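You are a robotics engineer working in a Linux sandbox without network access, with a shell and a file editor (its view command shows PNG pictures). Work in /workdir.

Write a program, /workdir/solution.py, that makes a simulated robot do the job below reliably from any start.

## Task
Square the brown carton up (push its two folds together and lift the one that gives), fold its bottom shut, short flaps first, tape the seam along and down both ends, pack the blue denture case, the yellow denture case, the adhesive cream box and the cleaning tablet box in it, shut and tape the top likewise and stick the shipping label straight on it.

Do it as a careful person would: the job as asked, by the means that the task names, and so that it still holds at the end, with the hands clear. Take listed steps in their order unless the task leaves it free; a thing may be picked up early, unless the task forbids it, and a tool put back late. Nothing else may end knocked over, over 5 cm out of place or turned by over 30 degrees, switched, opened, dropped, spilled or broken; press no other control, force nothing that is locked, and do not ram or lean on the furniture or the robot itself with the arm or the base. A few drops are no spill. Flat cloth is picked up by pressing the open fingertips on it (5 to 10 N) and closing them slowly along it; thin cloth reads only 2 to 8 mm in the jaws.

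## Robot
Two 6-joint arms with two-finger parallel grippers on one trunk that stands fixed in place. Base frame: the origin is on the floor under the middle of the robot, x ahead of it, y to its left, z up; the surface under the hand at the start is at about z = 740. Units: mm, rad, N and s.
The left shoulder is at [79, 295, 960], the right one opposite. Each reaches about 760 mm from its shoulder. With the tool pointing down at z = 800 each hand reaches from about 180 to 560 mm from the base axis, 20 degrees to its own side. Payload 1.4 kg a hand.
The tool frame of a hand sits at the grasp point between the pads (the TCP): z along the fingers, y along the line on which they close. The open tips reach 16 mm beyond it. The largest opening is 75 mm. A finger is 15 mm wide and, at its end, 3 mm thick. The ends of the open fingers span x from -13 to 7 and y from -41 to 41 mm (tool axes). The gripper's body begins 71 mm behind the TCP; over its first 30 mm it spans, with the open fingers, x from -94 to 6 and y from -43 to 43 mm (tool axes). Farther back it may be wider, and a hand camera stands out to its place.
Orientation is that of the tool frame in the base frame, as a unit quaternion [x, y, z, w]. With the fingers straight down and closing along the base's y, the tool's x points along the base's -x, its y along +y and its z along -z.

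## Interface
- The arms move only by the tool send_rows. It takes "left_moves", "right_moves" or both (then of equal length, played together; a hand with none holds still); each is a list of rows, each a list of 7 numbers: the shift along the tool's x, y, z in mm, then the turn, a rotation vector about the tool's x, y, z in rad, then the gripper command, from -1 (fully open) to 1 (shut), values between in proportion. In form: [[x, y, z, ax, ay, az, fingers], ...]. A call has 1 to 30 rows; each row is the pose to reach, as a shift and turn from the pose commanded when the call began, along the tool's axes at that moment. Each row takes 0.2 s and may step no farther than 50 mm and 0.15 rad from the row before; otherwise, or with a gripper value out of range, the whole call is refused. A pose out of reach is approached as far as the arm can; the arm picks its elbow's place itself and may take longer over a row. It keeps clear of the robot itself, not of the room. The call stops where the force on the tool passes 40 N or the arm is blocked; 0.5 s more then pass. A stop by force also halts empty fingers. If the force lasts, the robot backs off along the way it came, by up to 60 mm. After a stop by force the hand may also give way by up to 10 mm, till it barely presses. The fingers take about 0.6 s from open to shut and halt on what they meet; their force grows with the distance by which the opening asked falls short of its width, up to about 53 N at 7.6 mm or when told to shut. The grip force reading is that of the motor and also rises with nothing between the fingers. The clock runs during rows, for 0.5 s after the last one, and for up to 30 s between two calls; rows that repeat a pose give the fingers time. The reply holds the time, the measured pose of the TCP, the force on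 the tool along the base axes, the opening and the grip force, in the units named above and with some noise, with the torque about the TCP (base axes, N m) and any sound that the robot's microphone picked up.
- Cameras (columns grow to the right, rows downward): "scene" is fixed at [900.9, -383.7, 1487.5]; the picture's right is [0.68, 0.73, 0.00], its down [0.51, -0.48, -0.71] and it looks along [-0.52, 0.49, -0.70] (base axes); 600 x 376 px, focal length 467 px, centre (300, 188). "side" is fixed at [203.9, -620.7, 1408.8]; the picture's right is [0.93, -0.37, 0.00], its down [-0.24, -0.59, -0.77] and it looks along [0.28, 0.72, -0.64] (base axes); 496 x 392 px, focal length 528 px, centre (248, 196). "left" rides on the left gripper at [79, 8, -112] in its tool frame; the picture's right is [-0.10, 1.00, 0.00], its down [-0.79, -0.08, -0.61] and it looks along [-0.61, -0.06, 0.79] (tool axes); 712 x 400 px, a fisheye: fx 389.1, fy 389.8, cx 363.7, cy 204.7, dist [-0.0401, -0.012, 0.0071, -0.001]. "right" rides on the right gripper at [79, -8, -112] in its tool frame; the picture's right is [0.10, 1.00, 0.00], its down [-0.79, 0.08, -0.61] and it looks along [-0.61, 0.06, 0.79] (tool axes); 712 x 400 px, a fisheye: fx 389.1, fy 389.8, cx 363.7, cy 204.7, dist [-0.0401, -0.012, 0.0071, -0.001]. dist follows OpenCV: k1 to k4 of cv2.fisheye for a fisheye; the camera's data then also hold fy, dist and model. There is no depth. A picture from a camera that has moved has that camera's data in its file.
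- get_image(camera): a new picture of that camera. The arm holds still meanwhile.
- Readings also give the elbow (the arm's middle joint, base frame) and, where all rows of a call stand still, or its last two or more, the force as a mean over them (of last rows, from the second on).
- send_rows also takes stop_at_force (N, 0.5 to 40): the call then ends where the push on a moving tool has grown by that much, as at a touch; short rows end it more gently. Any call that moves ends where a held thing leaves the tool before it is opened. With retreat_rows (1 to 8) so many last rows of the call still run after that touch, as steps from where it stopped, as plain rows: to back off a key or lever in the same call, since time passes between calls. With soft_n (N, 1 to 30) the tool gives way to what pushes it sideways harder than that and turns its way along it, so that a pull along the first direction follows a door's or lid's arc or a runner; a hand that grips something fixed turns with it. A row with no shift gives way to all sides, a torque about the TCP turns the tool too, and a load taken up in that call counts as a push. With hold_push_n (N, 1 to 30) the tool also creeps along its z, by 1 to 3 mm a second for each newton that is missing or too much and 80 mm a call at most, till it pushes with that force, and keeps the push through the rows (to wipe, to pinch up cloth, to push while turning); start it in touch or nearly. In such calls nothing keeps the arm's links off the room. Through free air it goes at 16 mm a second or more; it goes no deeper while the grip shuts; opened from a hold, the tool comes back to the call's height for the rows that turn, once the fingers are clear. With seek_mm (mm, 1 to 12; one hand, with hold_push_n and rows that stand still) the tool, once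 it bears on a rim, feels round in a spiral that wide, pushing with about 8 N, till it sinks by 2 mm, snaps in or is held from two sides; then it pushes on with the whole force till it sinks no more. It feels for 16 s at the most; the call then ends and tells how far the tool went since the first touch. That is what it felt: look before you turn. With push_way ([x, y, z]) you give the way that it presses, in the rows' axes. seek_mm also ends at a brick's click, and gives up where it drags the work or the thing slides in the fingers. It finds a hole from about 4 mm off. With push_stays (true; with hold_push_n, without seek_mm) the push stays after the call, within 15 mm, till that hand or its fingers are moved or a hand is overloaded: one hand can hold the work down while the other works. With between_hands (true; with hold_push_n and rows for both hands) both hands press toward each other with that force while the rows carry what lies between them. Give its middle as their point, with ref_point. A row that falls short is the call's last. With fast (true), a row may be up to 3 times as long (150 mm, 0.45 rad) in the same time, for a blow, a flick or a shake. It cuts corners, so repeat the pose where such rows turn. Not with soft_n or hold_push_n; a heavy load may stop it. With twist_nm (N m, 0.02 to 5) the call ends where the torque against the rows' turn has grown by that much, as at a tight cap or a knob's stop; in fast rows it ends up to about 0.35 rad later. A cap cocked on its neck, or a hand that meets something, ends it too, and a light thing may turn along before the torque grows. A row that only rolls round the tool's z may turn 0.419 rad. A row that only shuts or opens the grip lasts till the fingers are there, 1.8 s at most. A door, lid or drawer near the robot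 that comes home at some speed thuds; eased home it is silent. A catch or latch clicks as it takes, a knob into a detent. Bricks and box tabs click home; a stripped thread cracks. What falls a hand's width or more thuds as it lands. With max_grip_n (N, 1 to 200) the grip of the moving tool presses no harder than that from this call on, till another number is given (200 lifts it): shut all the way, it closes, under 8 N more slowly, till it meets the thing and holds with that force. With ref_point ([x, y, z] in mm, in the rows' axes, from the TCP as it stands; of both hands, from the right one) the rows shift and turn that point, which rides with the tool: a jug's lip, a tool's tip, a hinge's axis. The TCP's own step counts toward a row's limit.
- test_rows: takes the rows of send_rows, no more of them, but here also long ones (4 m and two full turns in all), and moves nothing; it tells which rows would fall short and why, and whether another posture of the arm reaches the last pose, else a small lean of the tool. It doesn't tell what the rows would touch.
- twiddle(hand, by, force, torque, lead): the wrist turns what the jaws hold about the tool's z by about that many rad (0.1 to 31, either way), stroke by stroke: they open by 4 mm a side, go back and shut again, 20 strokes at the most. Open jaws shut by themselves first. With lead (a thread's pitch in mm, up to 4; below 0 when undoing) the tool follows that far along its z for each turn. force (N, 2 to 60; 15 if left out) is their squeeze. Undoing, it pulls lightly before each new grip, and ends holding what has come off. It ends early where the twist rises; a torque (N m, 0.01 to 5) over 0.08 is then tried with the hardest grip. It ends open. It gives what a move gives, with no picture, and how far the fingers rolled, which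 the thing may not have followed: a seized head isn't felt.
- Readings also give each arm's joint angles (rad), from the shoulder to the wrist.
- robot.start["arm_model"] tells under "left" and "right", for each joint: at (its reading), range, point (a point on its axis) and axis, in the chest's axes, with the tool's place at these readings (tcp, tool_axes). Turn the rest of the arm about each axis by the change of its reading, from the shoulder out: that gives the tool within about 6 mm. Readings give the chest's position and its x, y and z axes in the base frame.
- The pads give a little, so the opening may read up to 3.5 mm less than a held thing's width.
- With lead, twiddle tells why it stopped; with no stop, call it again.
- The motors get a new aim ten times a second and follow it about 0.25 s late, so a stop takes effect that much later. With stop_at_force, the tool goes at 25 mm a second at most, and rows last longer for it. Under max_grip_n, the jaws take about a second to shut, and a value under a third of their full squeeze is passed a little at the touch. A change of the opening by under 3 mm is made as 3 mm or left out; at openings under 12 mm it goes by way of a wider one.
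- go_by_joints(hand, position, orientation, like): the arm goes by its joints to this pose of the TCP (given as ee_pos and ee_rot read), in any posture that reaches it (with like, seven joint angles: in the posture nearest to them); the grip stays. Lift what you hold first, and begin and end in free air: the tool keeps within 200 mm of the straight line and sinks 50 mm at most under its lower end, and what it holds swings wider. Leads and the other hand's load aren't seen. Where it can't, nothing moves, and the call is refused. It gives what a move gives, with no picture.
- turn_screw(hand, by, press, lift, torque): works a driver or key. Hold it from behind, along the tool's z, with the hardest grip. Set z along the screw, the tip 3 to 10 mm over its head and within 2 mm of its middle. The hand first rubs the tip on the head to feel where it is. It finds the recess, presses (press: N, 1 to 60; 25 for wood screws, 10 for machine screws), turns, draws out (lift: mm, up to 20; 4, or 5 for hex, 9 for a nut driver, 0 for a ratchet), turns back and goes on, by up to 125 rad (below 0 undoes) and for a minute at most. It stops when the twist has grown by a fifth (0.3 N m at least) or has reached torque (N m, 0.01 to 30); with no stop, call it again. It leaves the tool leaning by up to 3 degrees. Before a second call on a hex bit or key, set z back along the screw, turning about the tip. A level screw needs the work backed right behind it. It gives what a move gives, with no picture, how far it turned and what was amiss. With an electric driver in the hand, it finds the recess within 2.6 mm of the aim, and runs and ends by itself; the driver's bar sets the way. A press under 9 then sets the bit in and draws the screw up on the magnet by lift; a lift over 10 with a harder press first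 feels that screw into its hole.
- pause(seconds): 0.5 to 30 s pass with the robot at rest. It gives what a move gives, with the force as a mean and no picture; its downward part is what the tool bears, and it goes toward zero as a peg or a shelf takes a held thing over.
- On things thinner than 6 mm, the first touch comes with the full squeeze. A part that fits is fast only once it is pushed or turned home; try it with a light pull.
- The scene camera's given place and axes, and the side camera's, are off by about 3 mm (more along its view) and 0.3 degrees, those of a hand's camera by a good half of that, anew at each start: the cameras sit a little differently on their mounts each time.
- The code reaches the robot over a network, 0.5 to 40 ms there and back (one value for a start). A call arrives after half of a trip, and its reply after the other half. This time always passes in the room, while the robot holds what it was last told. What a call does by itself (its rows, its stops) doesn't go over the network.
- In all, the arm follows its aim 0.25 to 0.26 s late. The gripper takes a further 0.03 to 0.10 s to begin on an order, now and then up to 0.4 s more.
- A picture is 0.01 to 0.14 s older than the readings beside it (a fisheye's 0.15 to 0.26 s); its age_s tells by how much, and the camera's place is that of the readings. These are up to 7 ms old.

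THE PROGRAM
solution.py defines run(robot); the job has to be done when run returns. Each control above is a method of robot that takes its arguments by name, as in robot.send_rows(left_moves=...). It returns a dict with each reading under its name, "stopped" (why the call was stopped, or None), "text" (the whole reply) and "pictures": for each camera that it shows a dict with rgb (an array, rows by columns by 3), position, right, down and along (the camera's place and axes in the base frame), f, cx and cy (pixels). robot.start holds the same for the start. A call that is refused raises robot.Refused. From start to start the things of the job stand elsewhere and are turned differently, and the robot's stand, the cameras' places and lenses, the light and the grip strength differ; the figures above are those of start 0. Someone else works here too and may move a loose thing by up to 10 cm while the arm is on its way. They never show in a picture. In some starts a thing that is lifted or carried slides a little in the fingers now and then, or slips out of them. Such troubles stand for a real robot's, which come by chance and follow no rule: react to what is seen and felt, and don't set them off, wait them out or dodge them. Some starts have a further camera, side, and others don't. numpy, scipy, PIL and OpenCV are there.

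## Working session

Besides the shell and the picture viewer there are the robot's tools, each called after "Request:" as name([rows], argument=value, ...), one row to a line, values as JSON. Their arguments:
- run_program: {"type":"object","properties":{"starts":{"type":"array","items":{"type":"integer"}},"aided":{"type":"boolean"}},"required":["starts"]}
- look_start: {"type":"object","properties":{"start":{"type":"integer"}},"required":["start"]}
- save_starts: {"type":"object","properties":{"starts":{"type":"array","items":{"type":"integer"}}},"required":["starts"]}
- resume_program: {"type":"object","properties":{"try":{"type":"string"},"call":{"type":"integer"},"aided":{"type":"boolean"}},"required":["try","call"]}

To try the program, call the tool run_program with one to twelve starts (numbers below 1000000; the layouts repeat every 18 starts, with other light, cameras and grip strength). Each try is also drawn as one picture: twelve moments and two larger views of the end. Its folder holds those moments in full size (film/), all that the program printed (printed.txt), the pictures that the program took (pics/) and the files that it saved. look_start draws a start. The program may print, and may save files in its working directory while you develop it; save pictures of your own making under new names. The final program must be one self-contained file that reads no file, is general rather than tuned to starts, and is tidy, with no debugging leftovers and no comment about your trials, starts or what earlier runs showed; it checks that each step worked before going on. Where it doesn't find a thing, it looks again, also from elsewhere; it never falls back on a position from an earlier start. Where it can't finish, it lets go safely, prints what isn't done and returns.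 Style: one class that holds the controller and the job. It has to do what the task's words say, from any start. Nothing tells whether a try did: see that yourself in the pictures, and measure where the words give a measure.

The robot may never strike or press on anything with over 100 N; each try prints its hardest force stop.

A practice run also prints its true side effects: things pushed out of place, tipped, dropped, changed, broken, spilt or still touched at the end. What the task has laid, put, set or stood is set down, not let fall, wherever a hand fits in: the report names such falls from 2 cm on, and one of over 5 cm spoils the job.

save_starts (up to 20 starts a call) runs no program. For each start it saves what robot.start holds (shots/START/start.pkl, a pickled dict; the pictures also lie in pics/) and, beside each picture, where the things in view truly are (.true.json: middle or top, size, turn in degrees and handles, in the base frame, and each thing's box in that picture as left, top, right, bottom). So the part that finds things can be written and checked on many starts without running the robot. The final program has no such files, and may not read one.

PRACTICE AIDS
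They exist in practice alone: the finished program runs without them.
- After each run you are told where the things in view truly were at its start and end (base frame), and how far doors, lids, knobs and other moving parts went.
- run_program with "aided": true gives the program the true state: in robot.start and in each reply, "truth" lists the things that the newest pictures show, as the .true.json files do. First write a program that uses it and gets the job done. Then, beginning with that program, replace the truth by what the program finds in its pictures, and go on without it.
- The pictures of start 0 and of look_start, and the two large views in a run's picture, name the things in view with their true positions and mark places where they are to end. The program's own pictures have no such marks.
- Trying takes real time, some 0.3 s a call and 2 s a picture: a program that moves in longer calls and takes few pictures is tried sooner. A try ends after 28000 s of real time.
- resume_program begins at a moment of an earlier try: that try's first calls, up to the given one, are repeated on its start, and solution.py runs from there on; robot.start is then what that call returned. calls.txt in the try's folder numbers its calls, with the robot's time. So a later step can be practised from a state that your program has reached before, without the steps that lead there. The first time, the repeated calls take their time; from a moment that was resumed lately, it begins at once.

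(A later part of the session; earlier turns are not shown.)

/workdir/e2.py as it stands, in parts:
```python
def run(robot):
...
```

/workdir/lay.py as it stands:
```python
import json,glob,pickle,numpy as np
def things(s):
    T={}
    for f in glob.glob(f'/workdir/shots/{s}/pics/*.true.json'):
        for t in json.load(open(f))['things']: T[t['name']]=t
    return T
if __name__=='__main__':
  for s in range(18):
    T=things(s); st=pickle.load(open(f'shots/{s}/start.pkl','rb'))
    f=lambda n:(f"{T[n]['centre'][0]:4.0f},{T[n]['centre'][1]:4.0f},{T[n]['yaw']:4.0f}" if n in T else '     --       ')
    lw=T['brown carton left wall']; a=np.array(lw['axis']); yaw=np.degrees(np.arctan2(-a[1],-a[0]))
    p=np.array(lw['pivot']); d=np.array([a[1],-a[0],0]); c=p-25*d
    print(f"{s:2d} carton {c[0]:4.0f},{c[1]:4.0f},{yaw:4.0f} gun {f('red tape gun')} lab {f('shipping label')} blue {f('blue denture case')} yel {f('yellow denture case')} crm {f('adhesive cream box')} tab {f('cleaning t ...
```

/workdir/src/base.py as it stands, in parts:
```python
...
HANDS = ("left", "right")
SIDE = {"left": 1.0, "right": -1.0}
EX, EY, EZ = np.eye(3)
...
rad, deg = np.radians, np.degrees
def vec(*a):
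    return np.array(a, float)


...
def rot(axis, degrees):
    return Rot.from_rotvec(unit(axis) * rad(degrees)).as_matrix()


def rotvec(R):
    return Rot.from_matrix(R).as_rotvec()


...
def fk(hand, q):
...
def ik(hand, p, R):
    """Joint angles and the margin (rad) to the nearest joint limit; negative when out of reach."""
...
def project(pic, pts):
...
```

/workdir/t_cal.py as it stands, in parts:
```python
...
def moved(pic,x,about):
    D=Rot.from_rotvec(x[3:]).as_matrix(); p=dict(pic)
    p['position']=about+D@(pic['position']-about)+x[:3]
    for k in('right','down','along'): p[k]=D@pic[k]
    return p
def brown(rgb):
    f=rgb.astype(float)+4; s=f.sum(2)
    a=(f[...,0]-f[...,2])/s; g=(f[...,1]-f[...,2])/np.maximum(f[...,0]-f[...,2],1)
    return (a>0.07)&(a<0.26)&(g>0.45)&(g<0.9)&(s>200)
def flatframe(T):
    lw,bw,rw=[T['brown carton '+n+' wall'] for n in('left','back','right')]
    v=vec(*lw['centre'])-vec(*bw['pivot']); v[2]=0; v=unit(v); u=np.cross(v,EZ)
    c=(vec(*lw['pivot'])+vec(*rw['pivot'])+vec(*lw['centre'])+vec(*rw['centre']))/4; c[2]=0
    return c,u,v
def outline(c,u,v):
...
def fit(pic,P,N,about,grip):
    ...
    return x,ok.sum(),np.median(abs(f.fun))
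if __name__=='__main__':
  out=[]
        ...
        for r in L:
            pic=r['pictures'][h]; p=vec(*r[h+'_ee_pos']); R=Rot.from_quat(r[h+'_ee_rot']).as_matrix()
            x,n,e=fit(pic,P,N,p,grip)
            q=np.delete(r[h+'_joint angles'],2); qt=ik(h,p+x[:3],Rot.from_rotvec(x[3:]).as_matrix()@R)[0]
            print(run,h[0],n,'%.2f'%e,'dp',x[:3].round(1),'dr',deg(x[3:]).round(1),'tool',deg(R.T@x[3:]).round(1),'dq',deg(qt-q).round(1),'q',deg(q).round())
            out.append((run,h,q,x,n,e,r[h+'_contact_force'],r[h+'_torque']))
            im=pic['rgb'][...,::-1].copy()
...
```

View /workdir/v/a.png

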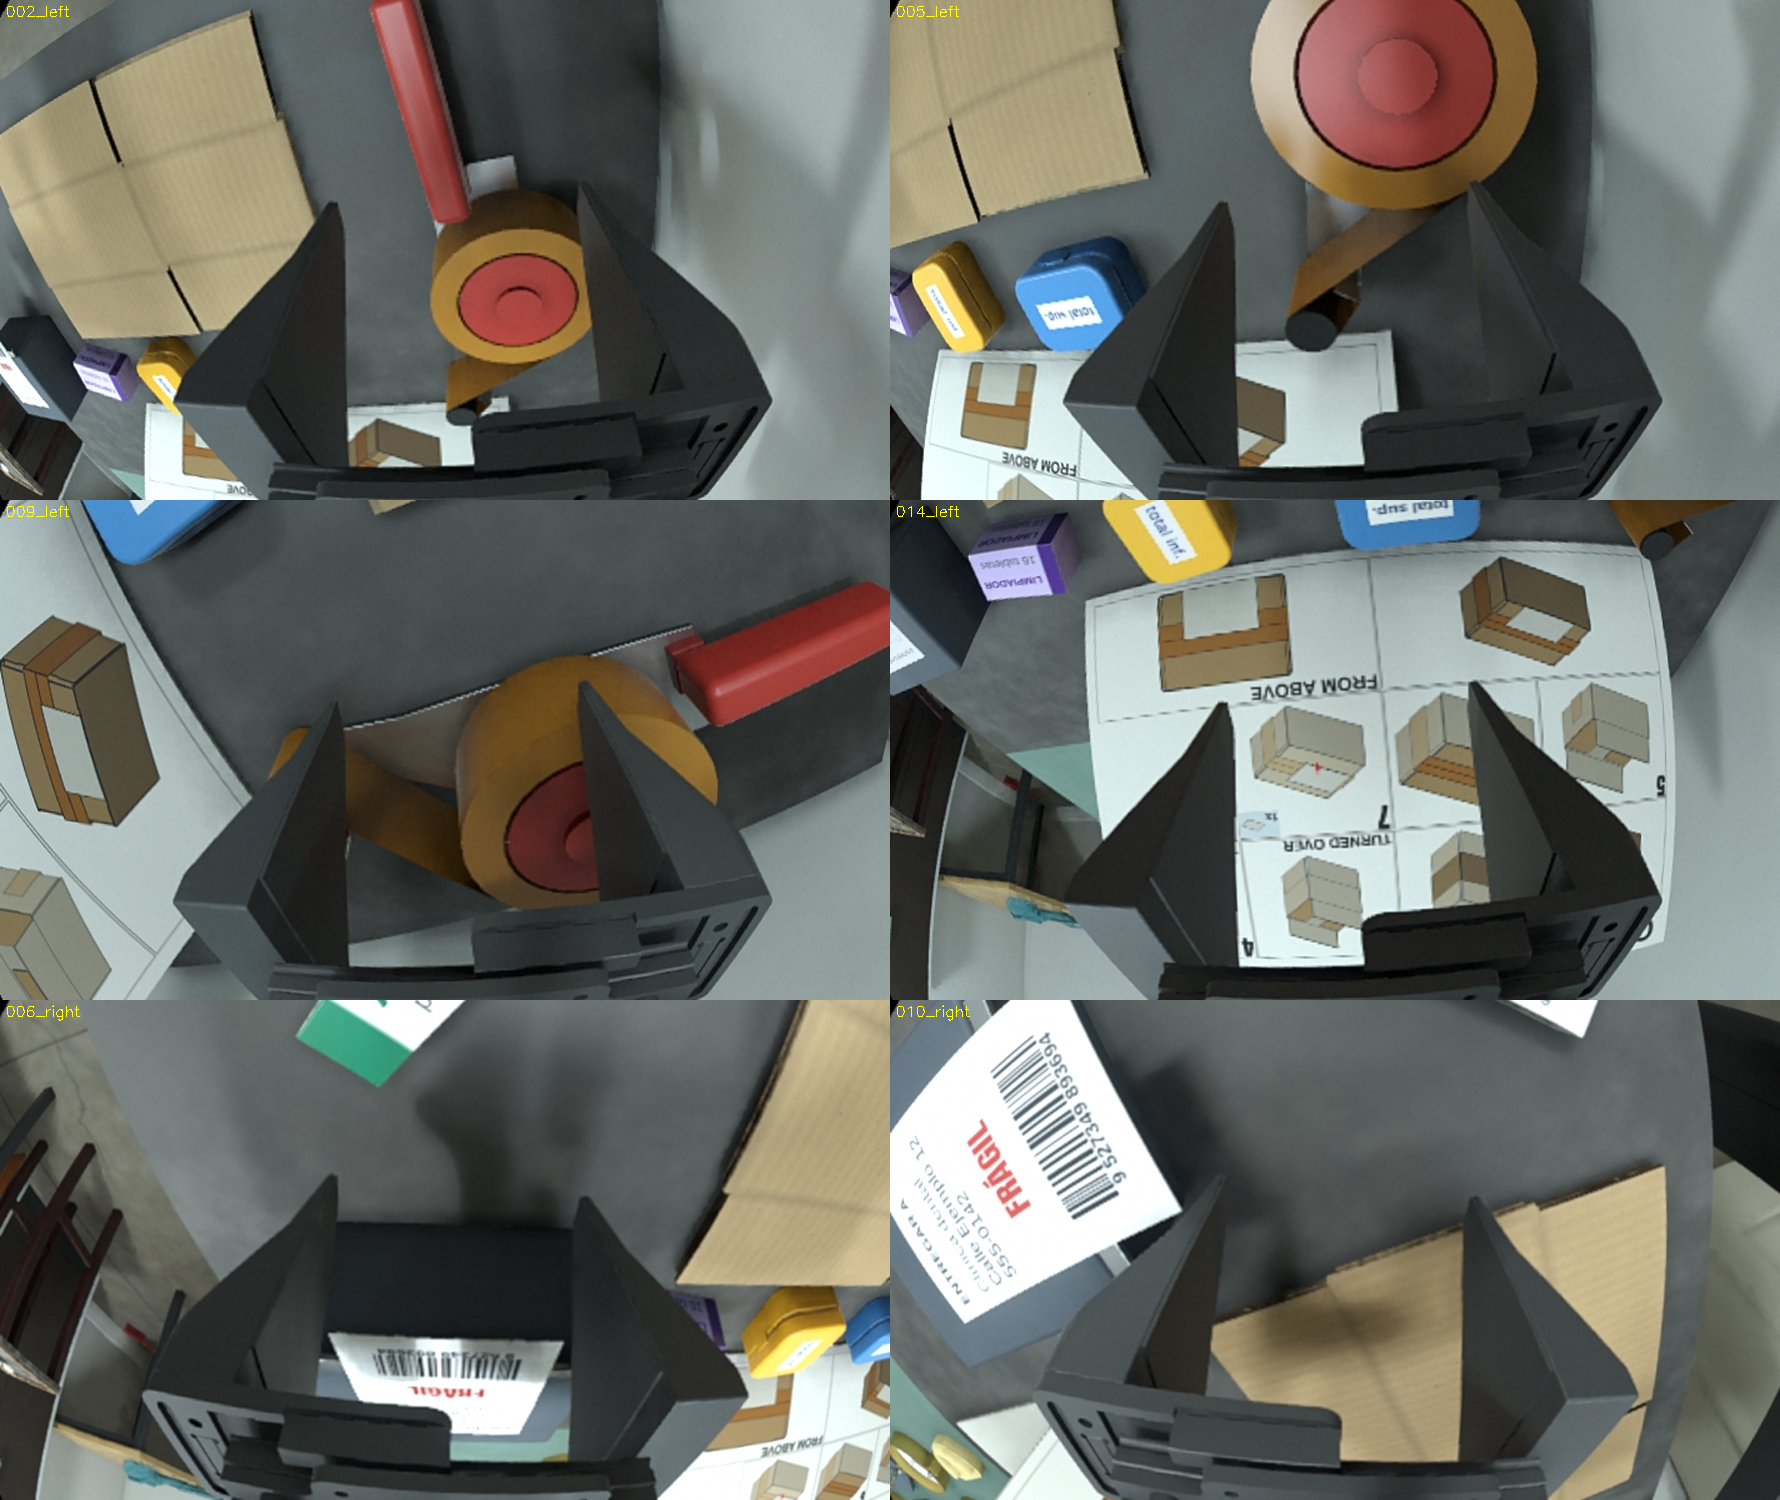

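```bash
cd /workdir; rm v/a.png; python3 - <<'E'
import sys; sys.path.insert(0,'src')
from base import *
log=pickle.load(open('runs/003_start5/log.pkl','rb')); print(log[0][2].keys())
np.set_printoptions(precision=4)
for s in (0,5,8):
  st=pickle.load(open(f'shots/{s}/start.pkl','rb'))
  for h in HANDS:
    pic=st['pictures'][h]; p=vec(*st[h+'_ee_pos']); R=Rot.from_quat(st[h+'_ee_rot']).as_matrix()
    print(s,h,R.T@(pic['position']-p),R.T@pic['right'],R.T@pic['down'],R.T@pic['along'],pic['f'],pic['cx'],pic['cy'],pic['dist'])
E
python3 - <<'E'
import re
s=open('/workdir/t_cal.py').read()
s=s.replace("p=vec(*r[h+'_ee_pos']); R=Rot.from_quat(r[h+'_ee_rot']).as_matrix()","p,R=handpose(pic,h,int(run.split('start')[1]))")
s=s.replace("q=np.delete(r[h+'_joint angles'],2);","q=ik(h,p,R)[0];").replace(",r[h+'_contact_force'],r[h+'_torque']","")
s=s.replace("if __name__","""def handpose(pic,h,s):
    st=pickle.load(open(f'shots/{s}/start.pkl','rb')); p0=st['pictures'][h]; p=vec(*st[h+'_ee_pos']); R=Rot.from_quat(st[h+'_ee_rot']).as_matrix()
    C=lambda c:np.column_stack([c['right'],c['down'],c['along']])
    D=Rot.from_matrix(C(pic)@C(p0).T).as_matrix()
    return pic['position']+D@(p-p0['position']),D@R
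if __name__""")
open('/workdir/t_cal.py','w').write(s)
E
python3 t_cal.py 003_start5 003_start8
```

```text
dict_keys(['stopped', 'text', 'taken', 'truth', 'pictures'])
0 left [  79.5444    6.8316 -111.6275] [-0.0962  0.9953 -0.0012] [-0.7881 -0.0769 -0.6107] [-0.608  -0.0579  0.7918] 389.1 363.7 204.7 [-0.0401 -0.012   0.0071 -0.001 ]
0 right [  78.7767   -7.9881 -111.6495] [ 0.0981  0.9951 -0.0019] [-0.7875  0.0764 -0.6116] [-0.6085  0.0615  0.7912] 389.1 363.7 204.7 [-0.0401 -0.012   0.0071 -0.001 ]
5 left [  79.6033    7.3062 -111.4592] [-0.0967  0.9953  0.0005] [-0.7859 -0.0761 -0.6136] [-0.6107 -0.0597  0.7896] 389.1 363.7 204.7 [-0.0401 -0.012   0.0071 -0.001 ]
5 right [  78.7613   -7.6876 -111.884 ] [ 0.0986  0.9952 -0.0019] [-0.7857  0.0767 -0.6138] [-0.6107  0.0621  0.7894] 389.1 363.7 204.7 [-0.0401 -0.012   0.0071 -0.001 ]
8 left [  79.5613    6.8851 -111.633 ] [-0.0975  0.9952  0.0003] [-0.7877 -0.077  -0.6113] [-0.6083 -0.0598  0.7915] 389.1 363.7 204.7 [-0.0401 -0.012   0.0071 -0.001 ]
8 right [  78.8067   -7.8382 -111.6901] [ 0.0976  0.9952 -0.0006] [-0.7886  0.077  -0.61  ] [-0.6071  0.06    0.7924] 389.1 363.7 204.7 [-0.0401 -0.012   0.0071 -0.001 ]
003_start5 l 103 0.19 dp [ 3.7  9.9 -4.1] dr [1.4 3.5 0.7] tool [ 3.1  2.3 -0.5] dq [-2.4  3.  -2.5  3.1 -1.  -1.5] q [ 35.   5. 103.  63.  96. -41.]
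003_start5 l 157 0.18 dp [ 0.7  5.  -1.6] dr [-0.5  4.   0.8] tool [ 2.9  1.8 -2.2] dq [-1.4  3.7 -3.7  4.1 -0.8 -0.6] q [  5.   9. 109.  57.  68. -47.]
003_start5 l 133 0.41 dp [-0.2 10.  -4.2] dr [1.4 3.5 0.9] tool [-2.4  2.9 -1. ] dq [-2.   2.4 -1.9  3.2 -0.7 -0.9] q [ 29.   2. 124.  38.  91.  43.]
003_start5 l 141 0.37 dp [ 6.6 13.7 -0.3] dr [1.1 3.7 0.5] tool [-3.   2.3 -0.7] dq [-2.6  3.5 -4.5  4.9 -0.8 -2.2] q [31. 25. 77. 78. 88. 67.]
003_start5 l 101 0.24 dp [  1.1  12.2 -11.5] dr [0.5 3.5 0.4] tool [ 3.2  1.1 -1.2] dq [-3.4  3.  -1.1  1.7 -2.4 -2.1] q [ 30.  -6. 144.  13.  86. -55.]
003_start5 l 131 0.35 dp [ 6.2  9.3 -2.1] dr [1.4 4.4 0.4] tool [-4.3  1.7 -0.5] dq [-2.2  4.3 -5.2  5.4 -1.1 -1.8] q [30. 15. 97. 61. 90. 81.]
003_start5 l 107 0.31 dp [ 3.8 13.2 -9.4] dr [1.4 3.3 0.7] tool [ 1.9  3.1 -0.7] dq [-3.5  2.9 -1.4  1.9 -2.1 -2.1] q [ 38.  -4. 143.  12.  95. -24.]
003_start5 l 94 0.25 dp [ 2.6  6.5 -2.1] dr [1.6 3.4 1.1] tool [ 3.5  1.2 -1.2] dq [-1.3  3.5 -4.6  4.8 -0.4 -0.2] q [ 32.  31.  88.  63.  88. -64.]
003_start5 l 121 0.33 dp [ 9.8  9.6 -5.3] dr [2.8 3.2 1.8] tool [-4.5  0.8 -0.7] dq [-2.   4.7 -5.9  5.4  0.  -0.2] q [ 43.  32.  85.  66. 104.  81.]
003_start5 l 128 0.31 dp [ 8.8 12.8 -1.7] dr [1.4 5.1 0.1] tool [-5.2  0.6 -0.6] dq [-3.9  4.5 -5.   5.6 -2.3 -3.5] q [ 34.  -1. 114.  54.  89. 102.]
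003_start5 l 101 0.41 dp [-48.1 -48.2   0.7] dr [11.1 -6.5  9.7] tool [-10.6  -8.   -9.1] dq [14.1 -9.8 11.6 -7.4 12.9 24.1] q [18. 31. 85. 67. 73. 12.]
003_start5 l 110 0.22 dp [ 2.7 11.5 -3.7] dr [1.5 2.9 1.2] tool [-3.1 -0.3 -1.4] dq [-1.6  2.4 -2.9  3.7  0.1 -0.4] q [27. 33. 85. 63. 86. 96.]
003_start5 l 117 0.39 dp [-0.2  5.4 -2.4] dr [2.3 3.3 1.8] tool [-2.4  3.3 -1.8] dq [-0.6  3.  -3.4  4.4  0.7  1.2] q [ 28.  15. 104.  50.  88.  25.]
003_start5 l 89 0.26 dp [ 8.  10.5  0.6] dr [1.4 4.5 1.2] tool [ 2.6  3.9 -1.2] dq [-2.3  5.2 -7.6  7.  -0.8 -1.2] q [ 29.  34.  83.  67.  90. -21.]
003_start5 l 133 0.27 dp [ 1.4  7.3 -5.2] dr [0.8 3.8 0.6] tool [ 0.6  3.6 -1.4] dq [-1.8  3.5 -3.   3.5 -0.9 -1.1] q [ 21.   4. 128.  30.  79.  -3.]
003_start5 l 143 0.20 dp [ 2.3  9.8 -1.7] dr [0.9 3.6 1. ] tool [ 1.6  3.1 -1.6] dq [-2.1  3.1 -3.2  3.9 -0.7 -1. ] q [ 25.  14. 107.  53.  81. -17.]
003_start5 r 138 0.18 dp [ 0.1 -5.3 -4. ] dr [-1.8  1.7 -1.2] tool [-1.4  1.3  2. ] dq [-0.4  2.1 -2.9  2.9  0.6  0.9] q [ 35.  46.  54.  75.  68. -65.]
003_start5 r 131 0.26 dp [10.9 -9.1 -6.7] dr [-3.   2.2 -1.2] tool [ 3.6 -1.4  0.7] dq [-1.8  3.3 -4.6  4.9 -0.3 -0.5] q [ 58.  33.  78.  56.  99. 111.]
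003_start5 r 101 0.27 dp [-13.8   0.1   0.2] dr [-3.9 -0.2 -3.6] tool [ 4.  -1.9  2.9] dq [ 2.6 -1.9  1.7  1.4  4.8  5. ] q [38. 32. 93. 37. 75. 47.]
003_start5 r 129 0.34 dp [ 12.  -10.4  -5.9] dr [-2.   3.6 -0.9] tool [3.4 1.  2.3] dq [-2.5  3.4 -4.4  5.4 -1.4 -1.2] q [ 41.  17. 102.  34.  74.  79.]
003_start5 r 122 0.26 dp [ 6.1 -1.  -9.3] dr [-2.9  0.9 -1.6] tool [0.8 3.1 1.3] dq [-0.4  4.4 -5.4  4.   1.1  1. ] q [56. 39. 69. 56. 92. -7.]
003_start5 r 150 0.31 dp [ 9.7 -3.8  1.8] dr [-2.8  4.  -1.2] tool [-1.3  4.7  1.2] dq [-2.   4.5 -7.7  7.8 -1.4 -0.3] q [ 52.  22. 101.  37.  95.  -6.]
003_start5 r 142 0.33 dp [ 10.6 -11.1  -5.9] dr [-2.7  1.9 -1. ] tool [3.4 0.1 0.8] dq [-1.9  2.8 -3.8  4.3 -0.1 -0.9] q [55. 35. 72. 61. 93. 85.]
003_start5 r 139 0.48 dp [ 9.1 -3.5 -3.9] dr [-3.1  2.6 -1.6] tool [2.2 3.5 1.4] dq [-1.2  5.4 -8.2  6.8  0.1  0.4] q [52. 33. 69. 62. 92. 28.]
003_start5 r 151 0.42 dp [ 8.5 -5.4 -4.2] dr [-2.6  2.5 -1.2] tool [-0.1  3.5  1.5] dq [-1.5  4.  -5.4  5.  -0.3 -0.2] q [50. 28. 81. 55. 86. -1.]
003_start5 r 121 0.34 dp [ 6.9 -9.5 -6.7] dr [-1.8  1.9 -0.3] tool [-0.1  2.5  0.5] dq [-1.6  2.1 -2.2  2.7 -0.6 -1.2] q [48. 30. 95. 33. 87. -1.]
003_start5 r 119 0.25 dp [ 7.3 -2.  -9.8] dr [-2.6  1.1 -1. ] tool [-0.8  2.9 -0.1] dq [-0.9  3.5 -3.1  2.5  0.2  0. ] q [ 62.  24.  96.  40. 110. -25.]
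003_start5 r 100 0.55 dp [10.4  3.3  4.3] dr [-4.3  3.6 -2.8] tool [1.  6.1 0.9] dq [ -1.4  20.8 -40.8  26.   -1.    1.5] q [ 62.  54.  55.  67. 110.  17.]
003_start5 r 124 0.38 dp [ 12.4 -38.3  -8.5] dr [0.9 3.2 1.8] tool [-3.5 -1.3 -0.8] dq [-6.3 -3.   5.8 -1.9 -5.6 -6.7] q [ 52.  28.  95.  36.  98. -39.]
003_start5 r 100 0.20 dp [ 10.3 -10.1  -6.5] dr [-3.   2.5 -1.2] tool [ 3.8 -1.   1. ] dq [-1.7  3.8 -5.8  5.9 -0.2 -0.5] q [ 53.  43.  72.  54.  93. 104.]
003_start5 r 133 0.59 dp [ 7.5 -4.8 -4.6] dr [-3.   2.7 -1.7] tool [2.4 3.3 1.4] dq [-1.1  3.8 -5.6  5.8  0.1  0.5] q [49. 26. 95. 35. 92. 28.]
003_start5 r 129 0.33 dp [ 4.5 -5.9 -4.6] dr [-1.9  2.  -1.4] tool [0.8 2.2 2. ] dq [-0.8  3.4 -4.9  4.1  0.4  0.5] q [37. 49. 56. 67. 74.  8.]
003_start8 l 107 0.21 dp [ 5.  13.5 -6.4] dr [-0.2  4.8  1.6] tool [ 4.6  1.3 -1.6] dq [-4.   4.1 -3.3  3.4 -2.4 -2.1] q [ 25.   1. 108.  62.  94. -51.]
003_start8 l 109 0.51 dp [  93.1   -6.7 -102.2] dr [-17.    9.  -10.3] tool [20.3 -6.2  5.4] dq [ -3.1  43.2 -38.4  15.  -13.8 -18.1] q [ -4.  12. 107.  60.  67. -56.]
003_start8 l 127 0.72 dp [ -9.6  23.9 -10.5] dr [-1.8  2.5 -0.8] tool [1.2 2.9 0. ] dq [-5.9 -0.5  3.2 -0.4 -4.1 -5.8] q [ 19.  -1. 126.  38.  88.  34.]
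003_start8 l 144 0.30 dp [ 7.  17.5  2.7] dr [-0.2  5.8  1.4] tool [-3.3  4.7 -1.6] dq [-4.   5.  -6.6  7.  -2.2 -2.7] q [24. 22. 82. 77. 88. 60.]
003_start8 l 58 0.40 dp [ 49.  -80.7 -43.8] dr [2.7 4.7 3. ] tool [ 3.5  4.2 -3. ] dq [ 12.5  26.3 -18.4  -4.    7.3  13.8] q [ 17.  -9. 146.  15.  80. -66.]
003_start8 l 133 0.26 dp [ 4.  12.1  0.4] dr [-0.2  6.2  1.1] tool [-4.7  3.9 -1.5] dq [-3.3  4.9 -5.9  6.8 -2.4 -2. ] q [ 22.  12. 100.  61.  89.  73.]
003_start8 l 111 0.25 dp [1.2 6.8 3.8] dr [2.3 3.8 3. ] tool [-1.5  4.4 -2.6] dq [-1.1  5.3 -8.9  8.2  0.1  1.9] q [27. 47. 59. 81. 95. 18.]
003_start8 l 74 0.31 dp [  15.5 -103.8  -53. ] dr [ 8.  -4.6 17.5] tool [-14.2   8.8 -10.7] dq [ 22.7  31.4 -20.   -2.   26.1  33.1] q [ 27.  -9. 147.  12.  90. -33.]
003_start8 l 95 0.19 dp [ 3.1  8.6 -2.1] dr [0.8 4.  2.6] tool [ 4.   0.3 -2.7] dq [-1.9  4.  -5.2  5.1 -0.9  0.6] q [ 25.  28.  93.  62.  88. -71.]
003_start8 l 127 0.40 dp [ 4.  12.8 -1.6] dr [1.7 4.6 2.3] tool [-4.5  2.7 -1.1] dq [-2.6  3.6 -4.6  5.6 -1.2 -0.3] q [ 36.  26.  93.  61. 104.  75.]
003_start8 l 124 0.22 dp [ 4.5  1.1 -1.4] dr [1.7 6.3 2.5] tool [-6.3  0.2 -3. ] dq [-0.9  5.9 -6.3  6.8 -0.7  1.7] q [ 24.  -4. 117.  54.  87.  93.]
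003_start8 l 102 0.33 dp [-38.9 -37.4   4.1] dr [ 8.5 -3.5  9.1] tool [-7.7 -5.3 -9. ] dq [  9.8 -10.4  12.2  -7.2   8.3  19.7] q [11. 31. 85. 70. 74.  5.]
003_start8 l 97 0.20 dp [-9.7  6.7 -2.8] dr [0.8 1.1 2.4] tool [-1.1 -0.3 -2.5] dq [-0.3 -1.6  3.2 -0.4  0.3  2.1] q [20. 32. 89. 63. 87. 89.]
003_start8 l 119 0.27 dp [-2.1  8.8 -0.2] dr [0.8 5.1 2.1] tool [-0.9  4.9 -2.6] dq [-1.9  3.4 -4.1  5.8 -0.9  0.4] q [ 20.  13. 107.  50.  87.  17.]
003_start8 l 92 0.21 dp [-11.8  12.8  -5.4] dr [ 0.7 -0.7  2.4] tool [-0.9  0.1 -2.5] dq [-1.  -3.2  6.2 -3.3  0.9  1.5] q [ 22.  31.  87.  65.  90. -28.]
003_start8 l 141 0.29 dp [-0.9  7.9 -2.4] dr [-0.3  5.3  2. ] tool [ 1.7  4.2 -3.5] dq [-2.3  4.1 -4.   5.2 -1.2  0. ] q [ 10.   4. 128.  33.  76. -13.]
003_start8 r 107 0.43 dp [-57.4  -4.3  -6.6] dr [-0.4 -9.5  0.4] tool [-0.7 -8.6 -4. ] dq [  7.7 -13.9  23.9 -17.1   9.3   4.1] q [42. 40. 79. 42. 76. 50.]
003_start8 r 132 0.29 dp [ 4.9 -7.1 -2.8] dr [0.2 1.3 2.1] tool [ 0.9  2.  -1.1] dq [-1.8  1.3 -1.4  1.7 -2.7 -3.1] q [45. 26. 90. 36. 76. 84.]
003_start8 r 118 0.24 dp [ 2.9  4.7 -8.8] dr [-1.3  1.   0.9] tool [-0.5  1.5 -0.9] dq [-0.   5.5 -8.5  4.5 -0.4 -0.8] q [58. 54. 44. 67. 92. -5.]
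003_start8 r 137 0.42 dp [ 5.  -0.4  3.1] dr [-1.3  3.8  1.4] tool [-2.8  3.1 -0.8] dq [-1.5  3.4 -6.7  6.5 -3.  -2. ] q [55. 32. 86. 42. 96. -3.]
003_start8 r 145 0.20 dp [ 5.  -6.5 -4.2] dr [-0.1  1.9  1.8] tool [ 0.9  1.9 -1.5] dq [-1.5  0.9 -0.6  0.7 -2.1 -3. ] q [58. 50. 48. 71. 94. 88.]
003_start8 r 144 0.33 dp [ 9.2 -2.6 -4.5] dr [-0.5  3.   1.9] tool [-1.1  3.1 -1.3] dq [-1.8  5.6 -9.1  5.6 -3.  -3. ] q [55. 47. 46. 72. 93. 31.]
003_start8 r 149 0.43 dp [ 7.2 -0.2 -0.4] dr [-0.9  3.   1.2] tool [-2.   2.6 -0.5] dq [-1.4  4.7 -8.   6.  -2.4 -2.1] q [53. 39. 64. 61. 86.  2.]
003_start8 r 139 0.45 dp [ 9.8 -7.6 -4.9] dr [-0.3  2.5  2.5] tool [-1.1  2.9 -1.8] dq [-2.5  1.7 -1.8  1.5 -3.5 -4. ] q [56. 34. 78. 48. 96. 41.]
003_start8 r 116 0.42 dp [ 7.  -2.6  4.7] dr [-1.2  4.2  1.2] tool [-2.6  3.7 -0.1] dq [-1.8  3.9 -8.3  8.1 -3.3 -2. ] q [51. 39. 80. 38. 89.  3.]
003_start8 r 110 0.18 dp [ 3.4 -2.1 -8.7] dr [-1.4  1.7  1.8] tool [-1.9  0.7 -2. ] dq [-0.9  1.3 -0.5  0.4 -1.7 -2.3] q [ 64.  34.  80.  46. 111. -23.]
003_start8 r 105 0.17 dp [ 1.7  0.9 -5.9] dr [-0.9  1.5  2. ] tool [-1.9  0.3 -1.8] dq [-0.5  1.7 -1.9  1.5 -1.5 -2. ] q [ 55.  36.  81.  42.  98. -36.]
003_start8 r 95 0.18 dp [ 4.3 -4.5 -4.4] dr [-0.4  2.   1.5] tool [ 1.8  1.2 -1.3] dq [-1.3  2.4 -3.7  2.7 -1.8 -2.5] q [ 55.  57.  48.  66.  94. 106.]
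003_start8 r 136 0.43 dp [ 4.7 -1.7 -1.9] dr [-1.3  2.6  1.4] tool [-0.2  3.1 -0.9] dq [-1.1  3.  -5.   4.5 -2.1 -1.9] q [52. 35. 81. 39. 93. 31.]
003_start8 r 135 0.20 dp [ 3.8 -7.1 -4.6] dr [0.2 1.8 2. ] tool [ 0.4  2.  -1.8] dq [-1.5 -0.1  1.2 -0.6 -2.2 -3.1] q [55. 54. 39. 76. 96. 81.]
003_start8 r 129 0.27 dp [ 1.2 -6.5 -4.1] dr [0.1 1.1 2.5] tool [ 0.1  2.  -1.9] dq [-1.3  0.5  0.1  0.4 -2.3 -3.2] q [49. 32. 81. 44. 84. 67.]
003_start8 r 147 0.44 dp [ 5.7 -3.6 -1.2] dr [-0.5  2.   1.2] tool [-1.8  1.5 -0.4] dq [-1.4  2.  -3.2  3.2 -2.  -2. ] q [51. 35. 82. 43. 83. -7.]
```

```bash
cd /workdir; cat > t_cal2.py <<'E'
from t_cal import *
def corr(pic,P,N,grip,rng):
    f=pic['rgb'].astype(float); m=gaussian_filter(brown(pic['rgb']).astype(float),0.8); rb=gaussian_filter(f[...,0]-f[...,2],0.7)
    u=project(pic,P); T=np.cross(N,EZ); t=project(pic,P+T)-u; n=np.stack([t[:,1],-t[:,0]],1); n/=np.linalg.norm(n,axis=1)[:,None]
    n*=np.sign(((project(pic,P+N)-u)*n).sum(1))[:,None]
    ks=np.arange(-rng,rng+.1,.5); S=u[:,None]+ks[None,:,None]*n[:,None]
    val=map_coordinates(m,[S[...,1],S[...,0]],order=1); g=map_coordinates(grip,[S[...,1],S[...,0]],order=0,cval=1)
    tg=np.full(len(P),np.nan)
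    for i in range(len(P)):
        j=np.where((val[i,:-1]>=.5)&(val[i,1:]<.5))[0]
        if len(j):
            j=j[-1]
            if g[i,j]==0: tg[i]=ks[j]+.5*(val[i,j]-.5)/(val[i,j]-val[i,j+1])
    ok=np.isfinite(tg)
    return ok,(u+tg[:,None]*n)[ok],n[ok]
def grav(h,q):
    p,R,pts=fk(h,q); s=SIDE[h]; B=rot(EZ,-s*deg(q[0])); r=B[:,0]
    cs=[(pts[0]+pts[1])/2,(pts[1]+pts[2])/2,pts[3]+R[:,2]*40]; ms=[1.2,1.0,1.4]
    t=[sum(m*((c-pts[j])@r) for c,m in zip(cs[j:],ms[j:]))*9.81e-3 for j in range(3)]
    return np.array(t+[1.0*9.81e-3*np.cross(R[:,2]*70,-EZ)@(R@rot(EZ,s*deg(q[5]))@EX)])
def campose(pic,h,q,p,R,x,mode):
    dq=x[:6].copy(); g=grav(h,q)
    if mode>=1: dq[1:5]+=x[12:16]*g
    p1,R1,_=fk(h,q+rad(dq)); p0,R0,_=fk(h,q)
    C=np.column_stack([pic['right'],pic['down'],pic['along']]); Ct=Rot.from_rotvec(rad(x[9:12])).as_matrix()@R0.T@C
    o=dict(pic); o['position']=p1+R1@(R0.T@(pic['position']-p0)+x[6:9]); o['right'],o['down'],o['along']=(R1@Ct).T
    return o,p1-p0,deg(rotvec(R1@R0.T))
for run in sys.argv[1:]:
    log=pickle.load(open(f'runs/{run}/log.pkl','rb')); T={}
    for _,_,r in log: T.update({t['name']:t for t in r['truth']})
    P,N=outline(*flatframe(T))
    for h in HANDS:
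        L=[r['pictures'][h] for _,c,r in log if c==h]
        bm=np.mean([brown(r['rgb']) for r in L],0)
        grip=cv2.dilate(((bm==0)&(np.arange(400)[:,None]>130)).astype(np.uint8),np.ones((9,9))).astype(float)
        V=[]
        for pic in L:
            p,R=handpose(pic,h,int(run.split('start')[1])); V.append((pic,h,ik(h,p,R)[0],p,R))
        x=np.zeros(18); x[:6]=(-2,3,-3.5,4,-1,-1)
        for mode,rngs in((0,(25,10,4)),(1,(4,3))):
          for rng in rngs:
            C=[corr(campose(*v,x,mode)[0],P,N,grip,rng) for v in V]
            def res(y,per=False):
                r=[((project(campose(*v,y,mode)[0],(P+N*y[16]+EZ*y[17])[ok])-t)*n).sum(1) for v,(ok,t,n) in zip(V,C)]
                return r if per else np.r_[np.concatenate(r)/4,y[6:9]/1.7,y[9:12]/.17,y[12:16]/3,y[:6]/5,y[16:]/1]
            f=least_squares(res,x,loss='cauchy',f_scale=rng/8); x=f.x
          print(run,h,mode,'dq',x[:6].round(1),'mount',x[6:12].round(1),'g',x[12:],'med px',np.array([np.median(abs(r)) for r in res(x,True)]).round(1))
          E=np.array([np.r_[campose(*v,x,mode)[1:]] for v in V]); print('    mean',E.mean(0),'sd',E.std(0))
E
time python3 t_cal2.py 003_start5 003_start8
```

```text
003_start5 left 0 dq [-0.8  0.5 -2.9  5.1  0.4 -0. ] mount [  1.2  -1.3 -12.7   0.    0.    0. ] g [ 0.    0.   -0.   -0.   -0.04 -0.02] med px [nan 0.2 0.5 2.1 0.8 1.4 0.9 nan 1.6 0.8 2.4 0.8 2.9 3.4 0.4 1.4]
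    mean [-2.92  7.84  9.35  1.63  2.19  0.77] sd [1.63 1.4  2.   0.34 0.21 0.08]
003_start5 left 1 dq [-0.3  1.5 -0.4  3.4  1.1 -0.1] mount [-0.1  0.5 -0.2 -0.  -0.  -0. ] g [-0.47  0.01 -1.42  0.08 -0.02 -0.06] med px [0.1 0.7 0.6 0.8 0.6 0.2 0.3 1.4 0.3 0.4 1.8 0.1 0.5 0.3 0.2 1.2]
    mean [-6.21  8.82 10.19  1.49  0.5   0.38] sd [1.92 1.47 6.83 0.23 0.47 0.19]
003_start5 right 0 dq [-1.5  0.8  0.2  1.4 -0.2 -0.6] mount [-0.1  0.3 -9.4  0.1  0.1 -0. ] g [-0.    0.    0.    0.    3.86 -0.12] med px [0.7 0.5 0.4 0.5 0.6 0.9 0.8 0.7 0.6 0.4 0.4 0.7 0.3 0.9 0.6 0.7]
    mean [  3.71 -13.2   -8.01  -1.83   1.6   -0.89] sd [1.5  0.72 0.89 0.33 0.17 0.02]
003_start5 right 1 dq [-1.3  1.8 -1.6  1.  -0.  -0.5] mount [  1.2  -0.1 -13.5   0.    0.    0. ] g [-0.04  0.4  -0.4  -0.41  1.62 -0.05] med px [0.6 0.3 0.5 0.3 0.5 0.5 0.6 0.4 0.4 0.4 0.4 0.3 0.3 0.2 0.7 0.3]
    mean [  3.53 -11.86 -12.82  -2.04   1.58  -0.81] sd [1.45 0.82 1.08 0.36 0.24 0.02]
003_start8 left 0 dq [-1.4 -1.1 -1.2  3.7 -0.8  0.1] mount [ 0.  -0.3 -0.  -0.7 -0.3  0. ] g [-0.    0.   -0.   -0.   -0.73  6.46] med px [0.4 0.4 0.6 0.3 0.4 0.7 0.2 8.3 nan 2.8 nan 0.9 0.6 0.8 2.4 2.3]
    mean [-5.61  7.56 11.11 -0.27  1.62  1.34] sd [1.51 1.72 3.01 0.24 0.06 0.16]
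003_start8 left 1 dq [-1.4  2.4 -4.2  3.4 -0.7  0.4] mount [-0.7  4.  -0.3 -0.  -0.  -0. ] g [-0.2   0.53 -0.38  0.92  0.1  -0.05] med px [0.3 0.4 0.4 0.6 0.3 0.3 0.3 nan 0.7 0.4 0.6 0.3 0.6 0.8 0.6 0.6]
    mean [-3.08  6.94  1.76  0.22  2.81  1.73] sd [1.22 1.51 3.23 0.49 0.38 0.15]
003_start8 right 0 dq [-1.2  0.7  0.6 -0.2 -1.8 -2.6] mount [ 2.1  0.2 -9.8 -0.2  0.1 -0. ] g [-0.   -0.    0.    0.    2.83 -0.03] med px [1.2 0.4 0.5 0.7 0.5 1.1 1.  0.5 0.6 0.2 1.1 0.4 0.5 0.8 0.9 0.6]
    mean [ 2.96 -6.35 -8.14 -0.35  1.37  1.82] sd [1.03 0.6  0.61 0.38 0.33 0.08]
003_start8 right 1 dq [-1.1 -0.9 -4.8  0.7 -1.7 -2.7] mount [ 0.5  0.4 -0.  -0.2  0.1 -0. ] g [ 0.07  1.09 -0.55  1.38  0.85 -0.01] med px [0.9 0.3 0.2 0.7 0.5 0.4 0.6 0.4 0.3 0.2 0.6 0.3 0.5 0.4 0.9 0.6]
    mean [ 1.05 -7.94 -2.26 -0.35  1.22  1.91] sd [0.98 0.56 0.8  0.32 0.42 0.07]
numpy/_core/fromnumeric.py:3860: RuntimeWarning: Mean of empty slice.
  return _methods._mean(a, axis=axis, dtype=dtype,
numpy/_core/_methods.py:144: RuntimeWarning: invalid value encountered in scalar divide
  ret = ret.dtype.type(ret / rcount)

real	0m54.551s
user	1m0.098s
sys	0m2.138s
```

```bash
cd /workdir; cat > t_rect.py <<'E'
from t_cal import *
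from lay import things
acc=[]
U,V=np.meshgrid(np.arange(-135,135,.25),np.arange(-180,180,.25),indexing='ij')
for s in (3,4,5,10,12,15,16,17,0,9):
    T=things(s)
    if 'brown carton right wall' not in T: continue
    c,u,v=flatframe(T); st=pickle.load(open(f'shots/{s}/start.pkl','rb')); pic=st['pictures']['scene']
    P,N=outline(c,u,v)
    m=gaussian_filter(pic['rgb'][...,0].astype(float)-pic['rgb'][...,2],0.3)
    out=[]
    for z in (752,):
        px=project(pic,c+U[...,None]*u+V[...,None]*v+EZ*z).astype(np.float32)
        r=cv2.remap(m.astype(np.float32),px[...,0],px[...,1],cv2.INTER_LINEAR)
    def edges(prof,ax):
        hi=np.median(prof[len(prof)//3:2*len(prof)//3]); lo=np.percentile(prof,2); i=np.where(prof>(hi+lo)/2)[0]
        mid=len(prof)//2; a=mid
        while a>0 and prof[a]>(hi+lo)/2: a-=1
        b=mid
        while b<len(prof)-1 and prof[b]>(hi+lo)/2: b+=1
        return ax[a],ax[b]
    e1=edges(r[:,200:600].mean(1),U[:,0]); e2=edges(r[:,900:1300].mean(1),U[:,0]); e3=edges(r[400:680].mean(0),V[0])
    print(s,pic['position'].round(),'long',e1,e1[1]-e1[0],'short',e2,e2[1]-e2[0],'walls',e3,e3[1]-e3[0])
log=pickle.load(open(f'runs/003_start5/log.pkl','rb')); T={}
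for _,_,r in log: T.update({t['name']:t for t in r['truth']})
c,u,v=flatframe(T); P,N=outline(c,u,v)
h='right'; L=[r['pictures'][h] for _,cc,r in log if cc==h]
bm=np.mean([brown(r['rgb']) for r in L],0); grip=cv2.dilate(((bm==0)&(np.arange(400)[:,None]>130)).astype(np.uint8),np.ones((9,9))).astype(float)
pic=L[8]; p,R=handpose(pic,h,5); x,n,e=fit(pic,P,N,p,grip); pic=moved(pic,x,p)
px=project(pic,c+U[...,None]*u+V[...,None]*v+EZ*750).astype(np.float32)
im=cv2.remap(pic['rgb'][...,::-1],px[...,0],px[...,1],cv2.INTER_CUBIC)
for a in(-118,-48,48,118): im[int((a+135)*4),::4]=(0,0,255)
for a in(-165,25,165): im[::4,int((a+180)*4)]=(0,0,255)
cv2.imwrite('v/a.png',im)
E
python3 t_rect.py
```

```text
3 [1048. -238. 1513.] long (np.float64(-120.0), np.float64(118.5)) 238.5 short (np.float64(-114.75), np.float64(122.0)) 236.75 walls (np.float64(-166.0), np.float64(161.5)) 327.5
4 [1168.  138. 1441.] long (np.float64(-122.75), np.float64(134.75)) 257.5 short (np.float64(-123.5), np.float64(124.25)) 247.75 walls (np.float64(-163.5), np.float64(169.75)) 333.25
5 [1262. -468. 1722.] long (np.float64(-109.5), np.float64(134.75)) 244.25 short (np.float64(-103.5), np.float64(131.75)) 235.25 walls (np.float64(-167.25), np.float64(161.0)) 328.25
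10 [ 726. -661. 1542.] long (np.float64(-122.0), np.float64(118.5)) 240.5 short (np.float64(-116.0), np.float64(120.25)) 236.25 walls (np.float64(-171.25), np.float64(157.5)) 328.75
17 [ 992. -396. 1544.] long (np.float64(-109.75), np.float64(127.75)) 237.5 short (np.float64(-101.75), np.float64(132.0)) 233.75 walls (np.float64(-172.75), np.float64(154.0)) 326.75
0 [ 901. -384. 1488.] long (np.float64(-117.75), np.float64(122.25)) 240.0 short (np.float64(-117.25), np.float64(124.0)) 241.25 walls (np.float64(-159.5), np.float64(170.5)) 330.0
9 [ 227. -570. 1660.] long (np.float64(-119.25), np.float64(119.75)) 239.0 short (np.float64(-118.25), np.float64(116.75)) 235.0 walls (np.float64(-175.25), np.float64(152.75)) 328.0
```

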